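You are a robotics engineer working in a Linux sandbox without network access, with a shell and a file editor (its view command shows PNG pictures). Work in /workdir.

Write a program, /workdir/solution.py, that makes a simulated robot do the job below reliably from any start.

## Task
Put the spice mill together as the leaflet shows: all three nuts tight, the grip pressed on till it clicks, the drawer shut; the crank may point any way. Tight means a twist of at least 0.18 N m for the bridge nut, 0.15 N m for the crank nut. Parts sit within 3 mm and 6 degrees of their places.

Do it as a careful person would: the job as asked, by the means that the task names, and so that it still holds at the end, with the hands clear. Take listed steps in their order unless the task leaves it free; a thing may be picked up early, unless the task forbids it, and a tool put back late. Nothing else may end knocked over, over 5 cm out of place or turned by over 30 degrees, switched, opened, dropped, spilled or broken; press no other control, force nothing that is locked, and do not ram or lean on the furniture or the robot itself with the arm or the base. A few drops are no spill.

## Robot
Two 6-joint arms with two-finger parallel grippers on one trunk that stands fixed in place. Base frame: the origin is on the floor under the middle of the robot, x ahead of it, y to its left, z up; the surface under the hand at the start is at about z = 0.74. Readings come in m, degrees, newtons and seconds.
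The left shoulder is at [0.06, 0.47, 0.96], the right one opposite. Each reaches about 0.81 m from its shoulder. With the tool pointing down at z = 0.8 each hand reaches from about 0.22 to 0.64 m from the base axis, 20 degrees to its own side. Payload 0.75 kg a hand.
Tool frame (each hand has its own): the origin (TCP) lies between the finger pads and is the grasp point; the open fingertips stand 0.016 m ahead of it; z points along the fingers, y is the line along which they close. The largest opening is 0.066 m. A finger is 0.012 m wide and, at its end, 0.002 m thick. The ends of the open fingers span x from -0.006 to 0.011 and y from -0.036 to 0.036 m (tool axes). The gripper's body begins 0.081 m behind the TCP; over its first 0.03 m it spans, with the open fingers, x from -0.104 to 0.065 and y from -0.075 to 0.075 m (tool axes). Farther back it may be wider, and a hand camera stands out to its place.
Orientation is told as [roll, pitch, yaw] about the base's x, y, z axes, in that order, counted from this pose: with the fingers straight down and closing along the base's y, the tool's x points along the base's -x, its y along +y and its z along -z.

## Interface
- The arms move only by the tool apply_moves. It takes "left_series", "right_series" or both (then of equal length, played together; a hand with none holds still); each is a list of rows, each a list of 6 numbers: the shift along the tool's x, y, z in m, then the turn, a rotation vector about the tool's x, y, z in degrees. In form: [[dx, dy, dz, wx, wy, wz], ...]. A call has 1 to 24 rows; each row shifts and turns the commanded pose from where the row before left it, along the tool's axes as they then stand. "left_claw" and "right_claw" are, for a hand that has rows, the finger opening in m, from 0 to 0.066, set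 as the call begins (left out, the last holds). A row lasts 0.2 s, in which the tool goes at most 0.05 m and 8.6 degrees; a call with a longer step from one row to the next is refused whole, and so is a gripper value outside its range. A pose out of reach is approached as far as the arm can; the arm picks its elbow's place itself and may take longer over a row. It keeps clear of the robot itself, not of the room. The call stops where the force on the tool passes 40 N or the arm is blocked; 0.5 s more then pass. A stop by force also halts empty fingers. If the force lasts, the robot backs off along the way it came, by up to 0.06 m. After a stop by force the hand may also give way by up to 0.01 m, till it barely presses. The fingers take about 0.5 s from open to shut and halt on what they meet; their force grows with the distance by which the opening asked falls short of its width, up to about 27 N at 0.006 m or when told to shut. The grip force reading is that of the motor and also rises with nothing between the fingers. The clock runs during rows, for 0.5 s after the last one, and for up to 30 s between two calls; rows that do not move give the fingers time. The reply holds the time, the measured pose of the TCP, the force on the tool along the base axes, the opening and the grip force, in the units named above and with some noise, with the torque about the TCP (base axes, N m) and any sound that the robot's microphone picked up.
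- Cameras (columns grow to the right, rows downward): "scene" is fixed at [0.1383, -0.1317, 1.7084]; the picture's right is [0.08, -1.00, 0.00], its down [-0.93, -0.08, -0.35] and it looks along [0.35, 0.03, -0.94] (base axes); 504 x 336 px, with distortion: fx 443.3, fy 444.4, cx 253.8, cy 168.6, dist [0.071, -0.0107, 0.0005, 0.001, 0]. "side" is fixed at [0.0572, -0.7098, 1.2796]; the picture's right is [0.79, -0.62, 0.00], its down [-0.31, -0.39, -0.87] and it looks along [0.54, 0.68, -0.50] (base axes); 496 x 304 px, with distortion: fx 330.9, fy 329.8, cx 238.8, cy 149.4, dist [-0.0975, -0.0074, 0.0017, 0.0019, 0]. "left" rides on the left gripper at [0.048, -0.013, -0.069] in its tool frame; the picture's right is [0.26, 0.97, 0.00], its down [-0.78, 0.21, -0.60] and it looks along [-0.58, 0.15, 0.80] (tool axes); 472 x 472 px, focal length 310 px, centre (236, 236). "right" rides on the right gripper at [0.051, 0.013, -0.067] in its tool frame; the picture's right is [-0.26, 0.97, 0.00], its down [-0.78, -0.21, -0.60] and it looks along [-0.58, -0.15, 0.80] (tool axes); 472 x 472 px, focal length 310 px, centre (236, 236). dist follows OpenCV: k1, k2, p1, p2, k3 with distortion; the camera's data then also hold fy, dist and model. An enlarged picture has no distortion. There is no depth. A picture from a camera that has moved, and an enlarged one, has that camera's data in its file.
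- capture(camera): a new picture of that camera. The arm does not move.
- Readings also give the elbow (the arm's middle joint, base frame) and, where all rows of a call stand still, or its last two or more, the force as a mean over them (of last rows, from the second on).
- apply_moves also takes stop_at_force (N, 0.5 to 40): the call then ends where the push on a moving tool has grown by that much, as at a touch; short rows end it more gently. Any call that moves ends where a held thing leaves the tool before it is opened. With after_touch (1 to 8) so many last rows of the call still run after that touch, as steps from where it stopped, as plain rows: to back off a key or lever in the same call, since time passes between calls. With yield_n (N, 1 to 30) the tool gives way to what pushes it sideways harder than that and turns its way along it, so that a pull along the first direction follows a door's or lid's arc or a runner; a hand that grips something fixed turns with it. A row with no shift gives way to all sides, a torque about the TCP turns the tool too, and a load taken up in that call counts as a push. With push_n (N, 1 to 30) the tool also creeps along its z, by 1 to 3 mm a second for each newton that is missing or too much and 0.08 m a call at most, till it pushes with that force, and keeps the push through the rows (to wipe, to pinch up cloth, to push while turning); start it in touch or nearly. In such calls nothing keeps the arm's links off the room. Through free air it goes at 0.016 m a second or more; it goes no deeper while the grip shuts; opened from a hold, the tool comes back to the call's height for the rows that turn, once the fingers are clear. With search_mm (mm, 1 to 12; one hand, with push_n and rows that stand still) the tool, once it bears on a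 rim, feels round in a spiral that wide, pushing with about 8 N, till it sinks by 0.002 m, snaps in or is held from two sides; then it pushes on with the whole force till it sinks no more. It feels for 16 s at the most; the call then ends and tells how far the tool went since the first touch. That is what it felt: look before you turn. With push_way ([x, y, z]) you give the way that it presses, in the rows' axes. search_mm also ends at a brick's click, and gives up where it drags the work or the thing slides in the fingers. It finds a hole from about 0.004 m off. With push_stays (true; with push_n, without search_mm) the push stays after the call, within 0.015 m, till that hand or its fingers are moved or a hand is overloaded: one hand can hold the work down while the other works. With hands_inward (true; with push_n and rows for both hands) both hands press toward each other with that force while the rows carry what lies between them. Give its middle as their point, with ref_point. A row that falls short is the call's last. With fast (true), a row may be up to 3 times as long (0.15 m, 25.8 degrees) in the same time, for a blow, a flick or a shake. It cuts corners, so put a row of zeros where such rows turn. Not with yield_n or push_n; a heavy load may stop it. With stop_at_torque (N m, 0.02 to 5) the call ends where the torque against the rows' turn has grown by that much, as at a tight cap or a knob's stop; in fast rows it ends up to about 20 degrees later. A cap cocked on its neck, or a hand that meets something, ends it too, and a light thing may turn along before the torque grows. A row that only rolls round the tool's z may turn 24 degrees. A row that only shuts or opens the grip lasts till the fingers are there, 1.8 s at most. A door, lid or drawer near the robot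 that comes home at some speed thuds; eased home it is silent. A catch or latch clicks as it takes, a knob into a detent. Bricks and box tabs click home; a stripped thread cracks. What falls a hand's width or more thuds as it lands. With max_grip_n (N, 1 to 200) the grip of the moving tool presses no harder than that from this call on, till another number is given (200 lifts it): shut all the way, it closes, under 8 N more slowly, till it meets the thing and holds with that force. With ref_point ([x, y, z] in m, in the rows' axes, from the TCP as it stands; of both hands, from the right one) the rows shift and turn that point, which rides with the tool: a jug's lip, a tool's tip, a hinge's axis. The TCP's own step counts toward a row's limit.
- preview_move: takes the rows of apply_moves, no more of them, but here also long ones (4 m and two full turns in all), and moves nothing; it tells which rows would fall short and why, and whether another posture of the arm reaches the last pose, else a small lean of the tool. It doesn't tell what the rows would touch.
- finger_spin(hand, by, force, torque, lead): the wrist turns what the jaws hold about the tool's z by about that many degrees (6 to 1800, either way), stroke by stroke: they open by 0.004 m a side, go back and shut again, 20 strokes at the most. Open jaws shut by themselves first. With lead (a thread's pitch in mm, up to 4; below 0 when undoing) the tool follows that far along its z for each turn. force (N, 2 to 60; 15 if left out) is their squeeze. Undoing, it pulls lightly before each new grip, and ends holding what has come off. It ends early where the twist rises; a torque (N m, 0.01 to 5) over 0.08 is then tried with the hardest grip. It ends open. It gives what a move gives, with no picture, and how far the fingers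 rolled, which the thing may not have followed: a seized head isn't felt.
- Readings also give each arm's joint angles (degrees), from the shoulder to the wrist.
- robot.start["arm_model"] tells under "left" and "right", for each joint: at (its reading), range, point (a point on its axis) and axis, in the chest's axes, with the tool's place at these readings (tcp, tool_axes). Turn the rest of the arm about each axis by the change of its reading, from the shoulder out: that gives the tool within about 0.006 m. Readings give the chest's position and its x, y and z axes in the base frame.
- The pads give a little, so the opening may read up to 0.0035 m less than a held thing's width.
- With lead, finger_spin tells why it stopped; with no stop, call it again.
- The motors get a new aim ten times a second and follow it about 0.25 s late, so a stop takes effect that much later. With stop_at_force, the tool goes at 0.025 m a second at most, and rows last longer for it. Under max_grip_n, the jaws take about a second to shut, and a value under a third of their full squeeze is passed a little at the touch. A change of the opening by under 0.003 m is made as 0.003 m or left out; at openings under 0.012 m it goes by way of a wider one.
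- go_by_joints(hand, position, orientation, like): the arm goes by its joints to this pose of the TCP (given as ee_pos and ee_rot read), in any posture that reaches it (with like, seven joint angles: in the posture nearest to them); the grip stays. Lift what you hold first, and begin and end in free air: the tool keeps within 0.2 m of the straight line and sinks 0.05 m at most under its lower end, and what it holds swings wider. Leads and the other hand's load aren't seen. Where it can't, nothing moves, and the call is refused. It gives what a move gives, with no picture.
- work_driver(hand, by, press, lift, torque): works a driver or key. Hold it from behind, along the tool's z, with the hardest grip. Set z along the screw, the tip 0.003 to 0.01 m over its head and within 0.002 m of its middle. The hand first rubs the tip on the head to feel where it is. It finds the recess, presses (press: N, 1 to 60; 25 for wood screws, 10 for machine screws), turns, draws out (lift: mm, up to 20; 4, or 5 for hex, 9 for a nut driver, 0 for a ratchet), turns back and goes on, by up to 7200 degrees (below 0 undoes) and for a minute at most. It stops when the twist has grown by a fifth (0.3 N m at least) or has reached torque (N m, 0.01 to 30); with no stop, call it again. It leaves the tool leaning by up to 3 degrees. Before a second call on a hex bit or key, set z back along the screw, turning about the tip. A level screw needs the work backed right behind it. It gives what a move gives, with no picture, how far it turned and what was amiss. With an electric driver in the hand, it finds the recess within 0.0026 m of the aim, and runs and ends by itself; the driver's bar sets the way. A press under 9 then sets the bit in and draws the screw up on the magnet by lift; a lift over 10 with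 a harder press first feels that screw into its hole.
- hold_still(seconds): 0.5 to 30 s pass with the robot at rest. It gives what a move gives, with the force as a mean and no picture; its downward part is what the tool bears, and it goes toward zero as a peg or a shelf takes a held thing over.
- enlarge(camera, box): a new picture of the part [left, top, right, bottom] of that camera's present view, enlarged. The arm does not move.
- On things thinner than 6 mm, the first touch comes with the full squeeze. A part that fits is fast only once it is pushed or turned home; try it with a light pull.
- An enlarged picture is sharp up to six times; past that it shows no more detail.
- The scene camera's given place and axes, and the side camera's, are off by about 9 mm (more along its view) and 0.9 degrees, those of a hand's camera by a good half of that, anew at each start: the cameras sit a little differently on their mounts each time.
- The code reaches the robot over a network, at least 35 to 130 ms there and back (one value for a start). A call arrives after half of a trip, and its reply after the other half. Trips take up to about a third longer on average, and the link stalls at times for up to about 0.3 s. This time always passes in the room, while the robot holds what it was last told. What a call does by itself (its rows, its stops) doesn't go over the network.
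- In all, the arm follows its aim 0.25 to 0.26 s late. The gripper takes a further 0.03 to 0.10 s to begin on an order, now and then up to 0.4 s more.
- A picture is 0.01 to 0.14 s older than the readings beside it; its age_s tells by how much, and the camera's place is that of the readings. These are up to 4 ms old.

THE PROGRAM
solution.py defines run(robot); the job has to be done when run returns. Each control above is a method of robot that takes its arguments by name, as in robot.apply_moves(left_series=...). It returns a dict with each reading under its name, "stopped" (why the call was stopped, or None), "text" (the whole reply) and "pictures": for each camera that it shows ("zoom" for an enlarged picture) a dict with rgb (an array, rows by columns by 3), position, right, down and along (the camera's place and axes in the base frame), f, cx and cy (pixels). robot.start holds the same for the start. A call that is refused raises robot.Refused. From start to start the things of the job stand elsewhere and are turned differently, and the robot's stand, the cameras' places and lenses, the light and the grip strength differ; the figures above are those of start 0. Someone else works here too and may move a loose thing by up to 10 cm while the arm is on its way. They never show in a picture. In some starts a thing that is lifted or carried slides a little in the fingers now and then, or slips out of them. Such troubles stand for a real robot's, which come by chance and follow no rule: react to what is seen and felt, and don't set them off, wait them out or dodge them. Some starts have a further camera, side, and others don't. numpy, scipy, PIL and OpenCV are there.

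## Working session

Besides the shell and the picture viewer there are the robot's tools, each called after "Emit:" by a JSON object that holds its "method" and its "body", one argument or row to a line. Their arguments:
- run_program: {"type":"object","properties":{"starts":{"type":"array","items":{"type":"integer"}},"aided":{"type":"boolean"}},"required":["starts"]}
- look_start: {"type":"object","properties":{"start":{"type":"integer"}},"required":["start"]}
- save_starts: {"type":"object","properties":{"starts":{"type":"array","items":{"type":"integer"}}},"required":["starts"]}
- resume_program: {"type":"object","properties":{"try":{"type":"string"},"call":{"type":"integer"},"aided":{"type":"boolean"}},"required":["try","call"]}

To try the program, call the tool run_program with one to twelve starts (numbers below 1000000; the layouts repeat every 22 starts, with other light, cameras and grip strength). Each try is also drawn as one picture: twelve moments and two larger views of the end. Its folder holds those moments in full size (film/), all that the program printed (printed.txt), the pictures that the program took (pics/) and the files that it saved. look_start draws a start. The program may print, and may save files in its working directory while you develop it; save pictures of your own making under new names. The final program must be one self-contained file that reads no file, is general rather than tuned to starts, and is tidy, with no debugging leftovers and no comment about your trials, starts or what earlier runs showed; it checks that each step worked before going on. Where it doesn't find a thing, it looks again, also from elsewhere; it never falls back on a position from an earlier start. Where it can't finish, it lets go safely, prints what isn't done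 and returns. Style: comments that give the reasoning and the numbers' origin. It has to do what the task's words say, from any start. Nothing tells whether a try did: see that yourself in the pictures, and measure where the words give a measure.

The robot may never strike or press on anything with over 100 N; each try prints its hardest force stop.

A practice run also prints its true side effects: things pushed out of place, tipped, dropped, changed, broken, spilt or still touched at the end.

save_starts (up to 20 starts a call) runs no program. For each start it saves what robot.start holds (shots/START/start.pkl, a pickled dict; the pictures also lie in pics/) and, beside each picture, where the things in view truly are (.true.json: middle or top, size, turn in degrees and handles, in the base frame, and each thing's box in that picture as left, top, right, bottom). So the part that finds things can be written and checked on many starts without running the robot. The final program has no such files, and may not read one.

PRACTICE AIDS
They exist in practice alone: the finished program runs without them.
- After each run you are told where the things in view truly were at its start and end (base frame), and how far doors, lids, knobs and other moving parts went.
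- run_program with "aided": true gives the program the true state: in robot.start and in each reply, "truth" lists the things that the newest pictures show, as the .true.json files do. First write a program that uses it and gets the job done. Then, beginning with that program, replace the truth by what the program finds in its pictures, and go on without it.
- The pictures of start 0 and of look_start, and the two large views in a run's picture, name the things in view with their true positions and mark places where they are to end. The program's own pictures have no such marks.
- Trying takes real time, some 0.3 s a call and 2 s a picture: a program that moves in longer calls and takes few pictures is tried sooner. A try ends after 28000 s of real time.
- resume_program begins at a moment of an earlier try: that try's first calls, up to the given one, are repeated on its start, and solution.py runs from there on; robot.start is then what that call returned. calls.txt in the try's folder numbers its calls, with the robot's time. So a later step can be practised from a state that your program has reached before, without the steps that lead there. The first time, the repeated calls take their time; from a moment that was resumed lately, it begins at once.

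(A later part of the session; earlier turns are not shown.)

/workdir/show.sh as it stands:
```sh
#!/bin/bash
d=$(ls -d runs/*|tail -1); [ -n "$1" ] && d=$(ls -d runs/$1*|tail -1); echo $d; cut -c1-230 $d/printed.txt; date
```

Emit:
{"method": "resume_program", "body": {
  "try": "015_start9",
  "call": 250,
  "aided": true
}}

```text
start 9: the program ran to its end; ended at 507 s after 166 calls; force stops 0; side effects: mill nut1 is still touched; picture: runs/019_start9/film.png
truly, at the start (base frame, m): spice drawer middle [0.352, 0.106, 0.756], turned 100.0 degrees; burr spindle middle [0.499, 0.277, 0.805], turned -103.0 degrees; ring burr middle [0.298, 0.246, 0.753], turned -163.0 degrees; copper hopper middle [0.479, 0.4, 0.757], turned -138.0 degrees; mill bridge middle [0.352, -0.193, 0.747], turned 40.0 degrees; mill crank middle [0.503, -0.181, 0.752], turned 138.0 degrees; bridge nut middle [0.427, -0.095, 0.748], turned -69.0 degrees; bridge nut middle [0.268, -0.071, 0.748], turned 22.0 degrees; crank nut middle [0.507, -0.082, 0.749], turned -9.0 degrees; crank grip middle [0.291, 0.023, 0.752], turned -125.0 degrees; spindle block middle [0.499, 0.277, 0.749], turned -103.0 degrees
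truly, at the end (base frame, m): spice drawer middle [0.352, 0.106, 0.756], turned 100.0 degrees; burr spindle middle [0.537, 0.08, 0.845], turned -123.0 degrees; ring burr middle [0.536, 0.08, 0.811], turned -57.0 degrees; copper hopper middle [0.536, 0.081, 0.831], turned 160.0 degrees; mill bridge middle [0.537, 0.079, 0.855], turned 90.0 degrees; mill crank middle [0.503, -0.181, 0.752], turned 138.0 degrees; bridge nut middle [0.536, 0.131, 0.878], turned -90.0 degrees; bridge nut middle [0.268, -0.071, 0.748], turned 22.0 degrees; crank nut middle [0.507, -0.082, 0.749], turned -9.0 degrees; crank grip middle [0.291, 0.023, 0.752], turned -125.0 degrees; spindle block middle [0.492, 0.279, 0.749], turned -103.0 degrees; leaflet middle [0.777, 0.001, 0.873], turned -74.0 degrees; cacao vial middle [0.527, -0.62, 0.784], turned -69.0 degrees
0.01  0.04  0.01  0.04 -0.05 -0.02]
    sink [-0.43  0.56 -0.08  0.28  0.28 -0.18] 0.4 [-0.9  1.  -0.7]
    sink [ 1.27 -0.65 24.06 -0.11 -0.15  0.11] 4.9 [ 1.8 -1.3  0.3]
    sink [ 0.56  0.02 18.88 -0.31 -0.16  0.21] 3.7 [ 2.8 -2.5 -0.9]
    sink [-0.2   0.47 19.09 -0.03 -0.09 -0.17] 7.9 [ 1.6 -0.6 -0.9]
    sink [ 0.57  0.23 18.13 -0.13 -0.45 -0.14] 10.0 [ 2.1 -1.2  0.1]
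    wiggle [ 0.23  0.38 10.38  0.19  0.08 -0.1 ] -0.3 [ 3.3 -2.5 -0.6]
    sink [ 1.37  0.15 10.21  0.09 -0.27  0.02] 3.5 [ 1.4 -1.  -0.7]
    sink [ 1.1   0.16  8.26  0.2  -0.35  0.09] 5.6 [ 1.2 -0.2 -0.6]
    sink [ 1.01  0.19  5.92  0.09 -0.63  0.09] 6.2 [ 1.  -0.7 -0.6]
    sink [ 1.03  0.18  5.53  0.09 -0.63 -0.01] 8.8 [-0.9 -0.2 -1. ]
    sink [ 1.21 -0.09  4.   -0.01 -0.81  0.02] 10.3 [-0.1  1.7 -0.9]
    wiggle [ 1.09  0.23 -1.13 -0.03 -0.22 -0.3 ] 2.7 [ 2.6 -1.7 -0.6]
LEFT -1.1260928109208947 2.6925357638247505
   see 367 bridge 0.89 n164 d [ 0.03  0.15 -0.03  0.18 -0.1  -0.02]
part at [  0.41  -0.7  108.53   0.28  -0.04 -90.45]
   TRUTH burr spindle [  0.23  -0.33 105.  ] size [ 26.  26. 117.] yaw -123.0 {'tilt': 0, 'foot_top_z': [0.787, 0.904]}
   TRUTH mill bridge [  0.23  -1.33 115.  ] size [120.  24.  14.] yaw 90.0 {'tilt': 0, 'foot_top_z': [0.848, 0.862]}
CHECKPOINT bridge call 372 t 459.6 wall 142
PLAN nut left 0.6 0.9 [-4.5   0.   18.79] 30 [  0.  48. 122.   0.   0. -80.]
   see 377 nut 0.36 n237 d [ 2.33 -0.24 -1.39  0.1  -0.07 -0.  ]
   see 379 nut 0.32 n329 d [ 0.09 -0.37  0.42  0.07  0.11  0.  ]
before [-1.11  0.39 -1.61  0.15  0.04 -0.5 ]
width 24.5 [-0.65  1.77 -1.37  0.41  0.19 -0.43]
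   see 398 nut 0.58 n276 d [ 2.48 -1.91 -1.98 -0.57 -0.38  0.69]
    sink [-0.03 -0.21 -0.87  0.18 -0.15  0.22] 0 [ 1.  -0.4  0.9]
   see 404 mill 0.83 n251 d [ 0.41 -0.25 -0.3   0.12  0.14 -0.09]
   see 405 nut 0.58 n286 d [ 0.01  0.01 -0.07  0.03 -0.01 -0.41]
    sink [-1.62 -1.1  -0.58 -0.19  0.08 -0.3 ] 0 [-0.4  0.7  1. ]
    sink [ 1.11 -0.56  1.54 -0.41 -0.41 -0.07] 1.4 [ 1.  -0.5  0.8]
    sink [ 0.84  0.24  0.58 -0.1  -0.36  0.03] 2.5 [-0.7  0.5  2.3]
LEFT 0.5824771441286032 2.526880742103657
   see 414 nut 0.59 n287 d [-0.01  0.02  0.01 -0.01  0.01 -0.41]
part at [  0.24  47.23 128.16   0.04  -0.24 -80.44]
   TRUTH bridge nut [ -0.77  50.67 138.  ] size [26. 26. 16.] yaw -90.0 {'tilt': 0, 'foot_top_z': [0.87, 0.886]}
   TRUTH bridge nut [-268.77 -151.33    8.  ] size [26. 26. 16.] yaw 22.0 {'tilt': 0, 'foot_top_z': [0.74, 0.756]}
CHECKPOINT nut_on call 416 t 506.7 wall 189
```

```bash
cd /workdir; ./show.sh
```

```text
runs/019_start9
PLAN bridge right 0.0 0.3 [-1.56  0.   20.86] 10 [-190. -240.    0.    0.    0.  100.] left 0.9 1.2 [-18.5    0.    19.79] 30 [  0.   0. 109.  -0.  -0. -90.]
   see 255 bridge 0.00 n233 d [ 0.  0. -0.  0.  0.  0.]
TROUBLE the bridge is not where it was
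survey bridge 0.92 [-191.51 -362.33    0.35   -0.16   -0.04   36.82]
PLAN bridge right 0.6 0.3 [-1.56  0.   20.86] 10 [-190. -240.    0.    0.    0.  100.] left 0.9 1.2 [-18.5    0.    19.79] 30 [  0.   0. 109.  -0.  -0. -90.]
   see 268 bridge 0.79 n232 d [ 0.37  0.13 -0.95 -0.21 -0.65 -0.15]
   see 270 bridge 0.82 n263 d [ 0.65 -0.55 -0.01 -1.29 -1.02  0.05]
before [ 0.65  0.13  0.39 -0.32  0.02  0.08]
width 23.599999999999998 [ 1.18  1.01 -0.02  0.02 -0.09  0.22]
   see 283 bridge 0.89 n241 d [ 1.5  -0.2  -0.34 -2.37 -2.02  0.1 ]
   see 286 bridge 0.84 n246 d [-0.09 -0.45  0.43 -0.06  0.12 -0.05]
    sink [ 2.12  1.23 17.77  0.01 -0.2   0.04] 1.4 [ 0.1 -0.2 -0.4]
    sink [-0.76  0.35 13.34  0.04  0.11 -0.12] 0.9 [ 0.7  0.3 -0.4]
    sink [-1.03 -0.24  9.53 -0.1   0.27  0.01] 1.1 [-0.2 -0.3 -0.5]
    sink [-0.98 -0.05  5.4   0.13  0.12  0.07] 1.0 [-0.4 -0.1  0.5]
    sink [-1.44 -0.54  0.28  0.01  0.19  0.18] 0 [-0.8 -0.5 -1.4]
   see 299 bridge 0.77 n250 d [ 2.14 -0.97 -0.68  0.   -0.16  0.02]
   see 301 bridge 0.80 n263 d [ 0.17 -0.08  0.29 -0.01 -0.32  0.03]
before [-1.54  1.99 -2.24  0.62  0.31 -0.15]
width 23.2 [ 0.66  2.64 -2.2   0.82 -0.2   0.06]
   see 316 bridge 0.88 n196 d [ 1.1   0.98 -0.49  0.11  0.22  0.51]
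CHECKPOINT bridge_held call 317 t 394.1 wall 72
    sink [ 0.84  0.73 13.56 -0.36 -0.46  0.06] 7.1 [-2.4  0.5 -1.7]
    sink [ 1.37  0.65 13.03 -0.37 -0.64 -0.03] 9.5 [ 1.2 -0.3 -0.2]
    wiggle [-0.53 -0.91  5.11  0.15 -0.28 -0.07] -0.9 [ 2.6 -1.9 -1.7]
    sink [-0.15 -0.7   2.49  0.14 -0.46 -0.13] 2.1 [ 0.5 -0.7 -0.1]
    sink [-0.24  0.26  2.06 -0.39 -0.21 -0.24] 4.7 [ 1.4 -1.9  0.5]
    sink [ 0.01  0.95  1.55 -0.26 -0.02  0.06] 6.7 [-2.1  2.  -1.4]
    sink [ 0.09  0.95  1.33 -0.16 -0.02  0.05] 8.5 [-2.6  2.4  0.5]
    sink [ 0.73  0.59  0.8  -0.26 -0.19  0.17] 9.8 [-0.5  1.4 -1. ]
   see 329 mill 0.92 n90 d [ 0.61  0.26 -0.5  -0.01  0.13  0.03]
   see 330 bridge 0.89 n197 d [-0.05  0.04 -0.04 -0.    0.36 -0.03]
    sink [ 0.21  0.63  1.37 -0.15 -0.05  0.11] 0 [ 1.9 -0.5  0.4]
    sink [ 0.96  0.56  0.04 -0.25 -0.22  0.24] 0.5 [1.5 0.1 0.4]
    sink [-1.03 -1.79  2.21 -0.36 -0.06 -0.06] 1.1 [ 1.2 -1.2 -0.4]
    sink [-1.14 -1.5   1.61 -0.35  0.04  0.1 ] 3.3 [ 1.4 -1.1 -0.3]
    sink [ 0.64  0.43  0.46 -0.25 -0.14  0.31] 4.2 [-1.3  0.6 -0.1]
   see 341 mill 0.91 n121 d [ 0.4   0.92 -0.83  0.2   0.18  0.03]
   see 342 bridge 0.88 n197 d [-0.03  0.08  0.02  0.06  0.06  0.  ]
    sink [ 1.14  1.67 -0.28  0.18 -0.06  0.07] 0 [-0.5  0.5 -0.6]
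    sink [-0.21 -0.86  4.26 -0.21 -0.05  0.05] 4.8 [ 2.5 -1.3 -0.1]
    sink [-0.51 -0.67  0.37 -0.22 -0.06  0.  ] 5.6 [-1.1  0.5 -1.2]
   see 348 mill 0.94 n134 d [ 0.48  0.5  -0.27  0.04  0.14  0.12]
   see 349 bridge 0.91 n194 d [-0.01  0.04  0.01  0.04 -0.05 -0.02]
    sink [-0.43  0.56 -0.08  0.28  0.28 -0.18] 0.4 [-0.9  1.  -0.7]
    sink [ 1.27 -0.65 24.06 -0.11 -0.15  0.11] 4.9 [ 1.8 -1.3  0.3]
    sink [ 0.56  0.02 18.88 -0.31 -0.16  0.21] 3.7 [ 2.8 -2.5 -0.9]
    sink [-0.2   0.47 19.09 -0.03 -0.09 -0.17] 7.9 [ 1.6 -0.6 -0.9]
    sink [ 0.57  0.23 18.13 -0.13 -0.45 -0.14] 10.0 [ 2.1 -1.2  0.1]
    wiggle [ 0.23  0.38 10.38  0.19  0.08 -0.1 ] -0.3 [ 3.3 -2.5 -0.6]
    sink [ 1.37  0.15 10.21  0.09 -0.27  0.02] 3.5 [ 1.4 -1.  -0.7]
    sink [ 1.1   0.16  8.26  0.2  -0.35  0.09] 5.6 [ 1.2 -0.2 -0.6]
    sink [ 1.01  0.19  5.92  0.09 -0.63  0.09] 6.2 [ 1.  -0.7 -0.6]
    sink [ 1.03  0.18  5.53  0.09 -0.63 -0.01] 8.8 [-0.9 -0.2 -1. ]
    sink [ 1.21 -0.09  4.   -0.01 -0.81  0.02] 10.3 [-0.1  1.7 -0.9]
    wiggle [ 1.09  0.23 -1.13 -0.03 -0.22 -0.3 ] 2.7 [ 2.6 -1.7 -0.6]
LEFT -1.1260928109208947 2.6925357638247505
   see 367 bridge 0.89 n164 d [ 0.03  0.15 -0.03  0.18 -0.1  -0.02]
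part at [  0.41  -0.7  108.53   0.28  -0.04 -90.45]
   TRUTH burr spindle [  0.23  -0.33 105.  ] size [ 26.  26. 117.] yaw -123.0 {'tilt': 0, 'foot_top_z': [0.787, 0.904]}
   TRUTH mill bridge [  0.23  -1.33 115.  ] size [120.  24.  14.] yaw 90.0 {'tilt': 0, 'foot_top_z': [0.848, 0.862]}
CHECKPOINT bridge call 372 t 459.6 wall 142
PLAN nut left 0.6 0.9 [-4.5   0.   18.79] 30 [  0.  48. 122.   0.   0. -80.]
   see 377 nut 0.36 n237 d [ 2.33 -0.24 -1.39  0.1  -0.07 -0.  ]
   see 379 nut 0.32 n329 d [ 0.09 -0.37  0.42  0.07  0.11  0.  ]
before [-1.11  0.39 -1.61  0.15  0.04 -0.5 ]
width 24.5 [-0.65  1.77 -1.37  0.41  0.19 -0.43]
   see 398 nut 0.58 n276 d [ 2.48 -1.91 -1.98 -0.57 -0.38  0.69]
    sink [-0.03 -0.21 -0.87  0.18 -0.15  0.22] 0 [ 1.  -0.4  0.9]
   see 404 mill 0.83 n251 d [ 0.41 -0.25 -0.3   0.12  0.14 -0.09]
   see 405 nut 0.58 n286 d [ 0.01  0.01 -0.07  0.03 -0.01 -0.41]
    sink [-1.62 -1.1  -0.58 -0.19  0.08 -0.3 ] 0 [-0.4  0.7  1. ]
    sink [ 1.11 -0.56  1.54 -0.41 -0.41 -0.07] 1.4 [ 1.  -0.5  0.8]
    sink [ 0.84  0.24  0.58 -0.1  -0.36  0.03] 2.5 [-0.7  0.5  2.3]
LEFT 0.5824771441286032 2.526880742103657
   see 414 nut 0.59 n287 d [-0.01  0.02  0.01 -0.01  0.01 -0.41]
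part at [  0.24  47.23 128.16   0.04  -0.24 -80.44]
   TRUTH bridge nut [ -0.77  50.67 138.  ] size [26. 26. 16.] yaw -90.0 {'tilt': 0, 'foot_top_z': [0.87, 0.886]}
   TRUTH bridge nut [-268.77 -151.33    8.  ] size [26. 26. 16.] yaw 22.0 {'tilt': 0, 'foot_top_z': [0.74, 0.756]}
CHECKPOINT nut_on call 416 t 506.7 wall 189
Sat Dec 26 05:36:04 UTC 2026
```

```bash
cd /workdir && ls && wc -l src/*.py dev/*.py
```

```text
build.py
dev
mont.py
pics
runs
shots
show.sh
solution.py
src
start0
    88 src/00_head.py
   135 src/10_shapes.py
   160 src/20_vision.py
   160 src/30_arm.py
   125 src/40_plan.py
   137 src/50_survey.py
   197 src/60_job.py
   207 src/70_handle.py
    35 src/80_steps.py
    42 dev/ba0.py
    26 dev/ba1.py
    14 dev/ba2.py
     6 dev/cache0.py
    19 dev/col0.py
    10 dev/col1.py
    13 dev/cu0.py
    20 dev/det0.py
   139 dev/eng.py
    30 dev/fing0.py
    15 dev/fing1.py
    85 dev/hooks.py
    18 dev/hy0.py
     6 dev/hy1.py
    22 dev/kfit0.py
    41 dev/kfit1.py
    51 dev/kin.py
    12 dev/lf0.py
    12 dev/lf1.py
    13 dev/lf2.py
    10 dev/lf3.py
    59 dev/lib0.py
    33 dev/millpos.py
    30 dev/od.py
    11 dev/off.py
    70 dev/parts0.py
    15 dev/pl0.py
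     7 dev/pl1.py
    15 dev/pl2.py
    17 dev/plotlay.py
  1260 dev/sol.py
    19 dev/x1.py
    26 dev/x2.py
    20 dev/x3.py
    21 dev/x4.py
  3451 total
```

```bash
cd /workdir && cat src/00_head.py src/10_shapes.py
```

```text
"""Puts the spice mill together with two ViperX arms.

Lengths are in mm and angles in degrees.  Poses are 4 x 4 matrices in the mill's frame: the origin lies on the
table under the spindle, x points to the mill's back and z up.
"""
import time

import cv2
import numpy as np
from scipy.optimize import least_squares
from scipy.spatial.transform import Rotation


class Trouble(Exception):
    """A step did not work; the text says which."""


# ---------------------------------------------------------------------------------------------------------------
# Poses
# ---------------------------------------------------------------------------------------------------------------

def pose(R=None, p=(0, 0, 0)):
    M = np.eye(4)
    M[:3, 3] = p
    if R is not None:
        M[:3, :3] = R
    return M


def shift(x=0.0, y=0.0, z=0.0):
    return pose(None, (x, y, z))


def turn(axis, angle):
    """The turn about the x (0), y (1) or z (2) axis."""
    c, s = np.cos(np.radians(angle)), np.sin(np.radians(angle))
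    i, j = (axis + 1) % 3, (axis + 2) % 3
    M = np.eye(4)
    M[i, i], M[i, j], M[j, i], M[j, j] = c, -s, s, c
    return M


def inv(M):
    return pose(M[:3, :3].T, -M[:3, :3].T @ M[:3, 3])


def apply(M, points):
    return np.asarray(points) @ M[:3, :3].T + M[:3, 3]


def from_vector(v):
    """Six numbers, a shift and a rotation vector, as a pose."""
    return pose(Rotation.from_rotvec(np.radians(v[3:6])).as_matrix(), v[:3])


def to_vector(M):
    return np.r_[M[:3, 3], np.degrees(Rotation.from_matrix(M[:3, :3]).as_rotvec())]


def gap(A, B):
    """The shift and the turn that lead from pose A to pose B, along the outer axes."""
    return to_vector(pose(B[:3, :3] @ A[:3, :3].T, B[:3, 3] - A[:3, 3]))


def moved(A, v):
    """Pose A shifted, and turned about its own origin, along the outer axes."""
    return pose(from_vector(v)[:3, :3] @ A[:3, :3], A[:3, 3] + v[:3])


def heading(v):
    return np.degrees(np.arctan2(v[1], v[0]))


def wrap(angle, period=360):
    return (angle + period / 2) % period - period / 2


def slant(M):
    """The angle between a pose's z axis and the vertical."""
    return np.degrees(np.arccos(np.clip(M[2, 2], -1, 1)))


def lean(point, azimuth, tilt):
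    """The tool at a point, its fingers tilted from straight down toward an azimuth and closing level."""
    return shift(*point) @ turn(2, azimuth) @ turn(1, 180 - tilt)


norm = np.linalg.norm
# ---------------------------------------------------------------------------------------------------------------
# Shapes.  The sizes were measured by fitting these models to close pictures from several sides.
# ---------------------------------------------------------------------------------------------------------------

def circle(r, n=40, centre=(0, 0)):
    a = np.arange(n) * 2 * np.pi / n
    return np.c_[centre[0] + r * np.cos(a), centre[1] + r * np.sin(a)]


def oblong(x0, x1, y0, y1, r=0, n=4):
    """A rectangle with corners of radius r."""
    if r == 0:
        return np.array([[x1, y1], [x0, y1], [x0, y0], [x1, y0]], float)
    centres = ((x1 - r, y1 - r), (x0 + r, y1 - r), (x0 + r, y0 + r), (x1 - r, y0 + r))
    arcs = [np.radians(90 * k + np.linspace(0, 90, n + 1)) for k in range(4)]
    return np.vstack([np.c_[x + r * np.cos(a), y + r * np.sin(a)] for (x, y), a in zip(centres, arcs)])


def star(outer, inner, n=48):
    """An outline with six lobes."""
    a = np.arange(n) * 2 * np.pi / n
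    r = (outer + inner) / 2 + (outer - inner) / 2 * np.cos(6 * a)
    return np.c_[r * np.cos(a), r * np.sin(a)]


def level(outline, z):
    return np.c_[outline, np.full(len(outline), z)]


def prism(outline, z0, z1):
    middle = np.tile(outline.mean(0), (len(outline), 1))
    return np.array([level(middle, z0), level(outline, z0), level(outline, z1), level(middle, z1)])


def lathe(profile, n=40, centre=(0, 0)):
    return np.array([level(circle(r, n, centre), z) for r, z in profile])


class Shape:
    """A surface of lofts (stacks of outlines), with rims: further outlines that are seen from above."""

    def __init__(self, lofts, rims=()):
        points, quads, edges, sides = [], [], [], []
        n_points = n_quads = 0
        for loft in lofts:
            k, n, _ = loft.shape
            i = n_points + np.arange(k * n).reshape(k, n)
            j = np.roll(i, -1, 1)
            face = n_quads + np.arange((k - 1) * n).reshape(k - 1, n)
            points.append(loft.reshape(-1, 3))
            quads.append(np.stack([i[:-1], j[:-1], j[1:], i[1:]], -1).reshape(-1, 4))
            edges += [np.stack(pair, -1).reshape(-1, 2) for pair in ((i[1:-1], j[1:-1]), (i[:-1], i[1:]))]
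            sides += [np.stack(pair, -1).reshape(-1, 2)
                      for pair in ((face[:-1], face[1:]), (np.roll(face, 1, 1), face))]
            n_points += k * n
            n_quads += face.size
        quads = np.vstack(quads)
        corner = np.vstack(points)[quads]
        normal = np.cross(corner[:, 2] - corner[:, 0], corner[:, 3] - corner[:, 1])
        normal /= norm(normal, axis=1)[:, None] + 1e-12
        normals = [normal[np.vstack(sides)]]
        # A bend of over 50 degrees shows as a line even where both of its faces are seen.
        sharp = [(normals[0][:, 0] * normals[0][:, 1]).sum(1) < 0.65]
        for rim in rims:
            i = n_points + np.arange(len(rim))
            points.append(rim)
            edges.append(np.c_[i, np.roll(i, -1)])
            normals.append(np.tile([0, 0, 1.0], (len(rim), 2, 1)))
            sharp.append(np.ones(len(rim), bool))
            n_points += len(rim)
        self.points, self.edges = np.vstack(points), np.vstack(edges)
        self.normals, self.sharp = np.vstack(normals), np.concatenate(sharp)
        self.triangles = np.vstack([quads[:, [0, 1, 2]], quads[:, [0, 2, 3]]])
        self.middle = (self.points.min(0) + self.points.max(0)) / 2
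        self.radius = norm(self.points - self.middle, axis=1).max()


PORCH, TOP, STUD_Y, STUD_TIP, RECESS = 7.5, 74, 48, 130, 58     # heights on the mill, and its studs


def mill_shape():
    lofts = [prism(oblong(-48, 48, -60, 60, 6), 58, TOP), prism(oblong(-84, 56, -66, 66, 6), 0, PORCH),
             prism(oblong(-42, 42, 30, 46), PORCH, 42), prism(oblong(-42, 42, -46, -30), PORCH, 42),
             prism(oblong(-42, 42, -46, 46), 42, 58)]
    rims = [level(circle(21.5), TOP)]
    for side in (-1, 1):
        stud = (0, side * STUD_Y)
        lofts.append(prism(circle(6.1, 6, stud), TOP, TOP + 4.2))
        lofts.append(lathe([(3, TOP + 4.2), (3, STUD_TIP - 1), (2.1, STUD_TIP), (0, STUD_TIP)], 24, stud))
        rims.append(level(circle(3.5, 24, (-72, side * 56.2)), PORCH + 0.5))
    return Shape(lofts, rims)


def drawer_shape():
    """The origin is under the middle of the box; the knob is toward -x."""
    outer, inner = oblong(-30, 36, -28, 28), oblong(-30, 32, -24, 24)
    box = np.array([level(outer * 0, 0), level(outer, 0), level(outer, 30), level(inner, 30), level(inner, 4),
                    level(inner * 0, 4)])
    knob = lathe([(4.5, 0), (4.5, 8), (8.6, 10), (8.6, 15), (5.6, 18), (0, 18)], 24)
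    return Shape([box, prism(oblong(-36, -30, -29, 29), 0, 30), apply(shift(-36, 0, 15.5) @ turn(1, -90), knob)])


def finger_shapes(grow=0.0):
    """Both fingers when shut, in the tool's frame: wedges that taper to the tip."""
    g = grow
    tip = np.array([[5.6 + g, -g], [5.6 + g, 0.2 + g], [-4.8 - g, 0.2 + g], [-4.8 - g, -g]])
    root = np.array([[15.3 + g, 5 - g if g else 24.7], [15.3 + g, 24.8 + g], [-22.8 - g, 14 + g], [-22.8 - g, 5 - g]])
    loft = np.array([level(root, -35), level(tip, 16 + g), level(np.tile(tip.mean(0), (4, 1)), 16 + g)])
    return Shape([loft]), Shape([(loft * [1, -1, 1])[:, ::-1]])


GRIP_PROFILE = [(8.1, 0), (8.4, 3), (8.7, 6), (9.9, 9), (10.9, 12), (12, 15), (12.9, 18), (13.4, 21), (13.3, 24),
                (12.3, 27), (9.7, 30), (5.9, 32)]
HOPPER_PROFILE = [(27, 0), (26.7, 5), (24.9, 10), (26.7, 13), (28.4, 16), (30.4, 20), (31.7, 24), (33.1, 28), (34, 34)]

# A part's origin is at the foot of its axis as it stands in the mill; the spindle's is under its cone.
SHAPES = {
    'mill': mill_shape(),
    'block': Shape([prism(oblong(-35, 35, -35, 35, 6), 0, 18)]),
    'drawer': drawer_shape(),
    'spindle': Shape([lathe([(0, -11), (3.5, -11), (3.5, 0), (13, 0), (13, 2), (6.5, 19), (5, 19), (5, 84), (3, 84),
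                             (3, 104.6), (2.1, 105.5), (0, 105.5)], 32)]),
    'ring': Shape([lathe([(15, 0), (19.8, 0), (21, 1.5), (21, 26), (16.8, 26), (14, 8), (15, 0)])]),
    'hopper': Shape([lathe([(21.5, 10), (21.5, 0), *HOPPER_PROFILE, (31.4, 34), (26, 20), (21.5, 10)], 48)]),
    'bridge': Shape([prism(oblong(-60, 60, -12, 12, 11, 6), 0, 14)],
                    [level(circle(r, 24, (x, 0)), 14) for r, x in ((3.7, -STUD_Y), (5.5, 0), (3.7, STUD_Y))]),
    'nut': Shape([lathe([(0, 0), (7, 0), (7, 4), (13, 4), (13, 16), (0, 16)])], [level(circle(3.5, 24), 16)]),
    'crank': Shape([prism(circle(11), 0, 11.5), prism(oblong(8, 79, -7, 7, 6.5), 0, 9.5),
                    prism(circle(3.1, 24, (70, 0)), 9.5, 24.5)], [level(circle(3.4, 24), 11.5)]),
    'cap': Shape([prism(circle(7), 0, 4), np.array([level(star(*r), z) for r, z in (
        ((0, 0), 4), ((12.5, 10.7), 4), ((12.5, 10.7), 15), ((9.7, 8.3), 18), ((0, 0), 18))])]),
    'grip': Shape([lathe([(0, 0), *GRIP_PROFILE, (0, 33)], 32)]),
    'leaflet': Shape([prism(oblong(0, 1, -210, 210), 9, 309)]),
}
FINGERS, FINGER_MASKS = finger_shapes(), finger_shapes(0.8)
```

```bash
cd /workdir && cat src/20_vision.py
```

```text
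# ---------------------------------------------------------------------------------------------------------------
# Seeing: a shape's edges are drawn into a picture and its pose is moved till they lie on the picture's edges
# ---------------------------------------------------------------------------------------------------------------

BORDER = 100        # pixels around an edge map, so that a shape can slide out of the picture


def camera_pose(picture):
    u, _, vt = np.linalg.svd(np.array([picture['right'], picture['down'], picture['along']]).T)
    return pose(u @ vt, np.asarray(picture['position']) * 1e3)


class View:
    """A picture without distortion, with the camera's pose and the things (shape, pose) that block its sight."""

    def __init__(self, picture, camera, blockers=()):
        self.rgb, self.camera, self.blockers = picture['rgb'], camera, list(blockers)
        self.f, self.centre = picture['f'], np.array([picture['cx'], picture['cy']]) - 0.5
        self.image = cv2.GaussianBlur(self.rgb.astype(np.float32), (0, 0), 0.7)
        self.size = np.array(self.rgb.shape[1::-1])
        self.maps = {}

    def pixels(self, points):
        p = apply(inv(self.camera), points)
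        return self.centre + self.f * p[..., :2] / np.maximum(p[..., 2:], 1)

    def hidden(self, points, things):
        """Which points lie over 1 mm behind a face of one of the things."""
        eye = self.camera[:3, 3]
        distance = norm(points - eye, axis=1)[:, None]
        rays = ((points - eye) / distance).astype(np.float32)
        hidden = np.zeros(len(points), bool)
        for shape, M in things:
            near = norm(np.cross(rays, apply(M, shape.middle) - eye), axis=1) < shape.radius
            if near.any():
                t = (apply(M, shape.points) - eye)[shape.triangles]
                volume = (np.cross(t[:, 0], t[:, 1]) * t[:, 2]).sum(1)
                t, volume = t[volume < -1e-3], volume[volume < -1e-3, None]
                a, b, c = (rays[near] @ (np.cross(t[:, i - 2], t[:, i - 1]) / volume).T.astype(np.float32)
                           for i in range(3))
                hidden[near] |= ((a >= 0) & (b >= 0) & (c >= 0) & ((a + b + c) * (distance[near] - 1) > 1)).any(1)
        return hidden

    def outline(self, shape, M, others=(), spacing=5):
        """Points a few pixels apart on the edges that are in sight, and the edges' normals in the picture."""
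        a, b = shape.points[shape.edges[:, 0]], shape.points[shape.edges[:, 1]]
        facing = ((apply(inv(M), self.camera[:3, 3]) - a)[:, None] * shape.normals).sum(2) > 0
        keep = (facing[:, 0] != facing[:, 1]) | (shape.sharp & facing[:, 0])
        a, b = apply(M, a[keep]), apply(M, b[keep])
        keep = np.minimum(*((p - self.camera[:3, 3]) @ self.camera[:3, 2] for p in (a, b))) > 5
        a, b = a[keep], b[keep]
        along = self.pixels(b) - self.pixels(a)
        length = np.minimum(norm(along, axis=1), 1500)
        total = np.r_[0, np.cumsum(length)]
        at = np.arange(spacing / 2, total[-1], spacing)
        e = np.searchsorted(total, at, side='right') - 1
        points = a[e] + (b[e] - a[e]) * ((at - total[e]) / length[e])[:, None]
        u = self.pixels(points)
        keep = ((u > 3) & (u < self.size - 4)).all(1)
        keep[keep] = ~self.hidden(points[keep], [(shape, M), *others, *self.blockers])
        along = along[e[keep]] / norm(along[e[keep]], axis=1)[:, None]
        return points[keep], np.c_[along[:, 1], -along[:, 0]]

    def nearest_edges(self, u, normals, reach):
        """How far along each normal the likeliest edge lies, and how clear it is (0 to 1)."""
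        steps = np.arange(-reach - 2, reach + 3, dtype=np.float32)
        line = u[:, None] + steps[None, :, None] * normals[:, None]
        colour = 0
        for aside in (-1.2, 0, 1.2):
            at = (line + aside * normals[:, None, ::-1] * [-1, 1]).astype(np.float32)
            colour = colour + cv2.remap(self.image, at[..., 0], at[..., 1], cv2.INTER_LINEAR,
                                        borderMode=cv2.BORDER_REPLICATE) / 3
        change = colour[:, 2:] - colour[:, :-2]
        grey = change.mean(2, keepdims=True)
        # A change of hue counts for more than one of brightness, which shadows also make.
        strength = np.sqrt(grey[..., 0] ** 2 + 3 * ((change - grey) ** 2).sum(2))
        before, here, after = strength[:, :-2], strength[:, 1:-1], strength[:, 2:]
        peak = (here >= before) & (here > after)
        offset = steps[2:-2] + np.where(peak, 0.5 * (before - after) / np.minimum(before - 2 * here + after, -1e-6), 0)
        contrast = here / (colour[:, 2:-2].mean(2) + 20)
        clear = peak * np.clip((contrast - 0.02) / 0.12, 0, 1) * (1 + np.minimum(contrast, 1)) / 1.3
        best = np.arange(len(u)), (clear * np.exp(-0.5 * (offset / (0.6 * reach)) ** 2)).argmax(1)
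        return offset[best], np.minimum(clear[best], 1)

    def edge_maps(self, step):
        """How well an edge of each of eight directions fits at every step-th pixel; 0 on average by chance."""
        if step not in self.maps:
            small = cv2.GaussianBlur(self.image, (0, 0), 0.6 * step)[::step, ::step]
            grey = small.mean(2, keepdims=True)
            channels = np.concatenate([grey, 1.7 * (small - grey)], 2)
            gx, gy = (cv2.Sobel(channels, cv2.CV_32F, *d) / 4 / (grey + 20) for d in ((1, 0), (0, 1)))
            xx, xy, yy = (gx * gx).sum(2), (gx * gy).sum(2), (gy * gy).sum(2)
            strength, angle = np.clip((np.sqrt(xx + yy) - 0.03) / 0.15, 0, 1), 0.5 * np.arctan2(2 * xy, xx - yy)
            maps = [strength * (np.cos(angle - i * np.pi / 8) ** 8 - 0.27) / 0.73 for i in range(8)]
            self.maps[step] = np.pad(np.float32(maps), ((0, 0), (BORDER, BORDER), (BORDER, BORDER)))
        return self.maps[step]

    def slide(self, shape, M, reach, others=(), step=2):
        """Slides a shape across the picture by up to reach (mm).  Gives the best match and the pose there."""
        points, normals = self.outline(shape, M, others, 6)
        if len(points) < 8:
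            return 0.0, M
        scale = ((points - self.camera[:3, 3]) @ self.camera[:3, 2]).mean() / self.f
        r, maps = min(int(reach / scale / step) + 1, BORDER - 1), self.edge_maps(step)
        match = np.zeros((2 * r + 1, 2 * r + 1), np.float32)
        directions = np.round(np.arctan2(normals[:, 1], normals[:, 0]) / (np.pi / 8)).astype(int) % 8
        for (x, y), i in zip(np.round(self.pixels(points) / step).astype(int) + BORDER - r, directions):
            match += maps[i, y:y + 2 * r + 1, x:x + 2 * r + 1]
        y, x = np.unravel_index(match.argmax(), match.shape)
        return match.max() / len(points), shift(*(self.camera[:3, :2] @ [x - r, y - r] * step * scale)) @ M


class Fit:
    """A pose that was found; the share of the edges that were seen there, their number, and the pose's weight."""

    def __init__(self, M, score, count, weight):
        self.pose, self.score, self.count, self.weight = M, score, count, weight


def fit(sights, start, expected, sigma, frame, others=(), reaches=(10, 6, 4, 3, 2, 2)):
    """Fits one pose to sights: (view, shape, the shape's offset from that pose).

    The pose is held toward the expected one; sigma is its spread along and about the axes of frame.
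    """
    M, prior = start, np.diag(1 / np.asarray(sigma, float) ** 2)
    for reach in reaches:
        slopes, offsets, clears = [], [], []
        for view, shape, offset in sights:
            points, normals = view.outline(shape, M @ offset, others)
            if len(points):
                found, clear = view.nearest_edges(view.pixels(points), normals, reach)
                p = apply(inv(view.camera), points)
                slope = np.c_[normals, -(normals * p[:, :2]).sum(1) / p[:, 2]] * view.f / p[:, 2:]
                slope = slope @ view.camera[:3, :3].T @ frame[:3, :3]
                slopes.append(np.c_[slope, np.radians(np.cross(apply(inv(frame), points), slope))])
                offsets.append(found)
                clears.append(clear)
        if not slopes:
            return Fit(M, 0.0, 0, np.zeros((6, 6)))
        J, found, clear = np.vstack(slopes), np.concatenate(offsets), np.concatenate(clears)
        strayed = to_vector(inv(frame) @ M @ inv(expected) @ frame)
        # A wide search also takes wrong edges, so it is trusted less.
        trust = min(1.0, (3 / reach) ** 2)
        w = clear * trust
        for _ in range(8):
            weight = J.T @ (J * w[:, None])
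            step = np.linalg.solve(weight + prior, J.T @ (w * found) - prior @ strayed)
            rest = found - J @ step
            w = clear * trust / (1 + (rest / (0.25 * reach)) ** 2) ** 2
        M = frame @ from_vector(step) @ inv(frame) @ M
    return Fit(M, float((clear * (abs(rest) < 1)).mean()), len(rest), weight)


def locate(view, shape, expected, sigma, frame=None, others=(), guesses=None, reach=None, keep=2):
    """Finds a shape in one view: slides each guess into place, then fits the best of them."""
    frame = pose(None, apply(expected, shape.middle)) if frame is None else frame
    reach = 3 * max(sigma[:3]) if reach is None else reach
    slid = sorted((view.slide(shape, M, reach, others) for M in guesses or [expected]), key=lambda s: -s[0])
    fits = [fit([(view, shape, np.eye(4))], M, expected, sigma, frame, others) for _, M in slid[:keep]]
    return max(fits, key=lambda f: f.score)
```

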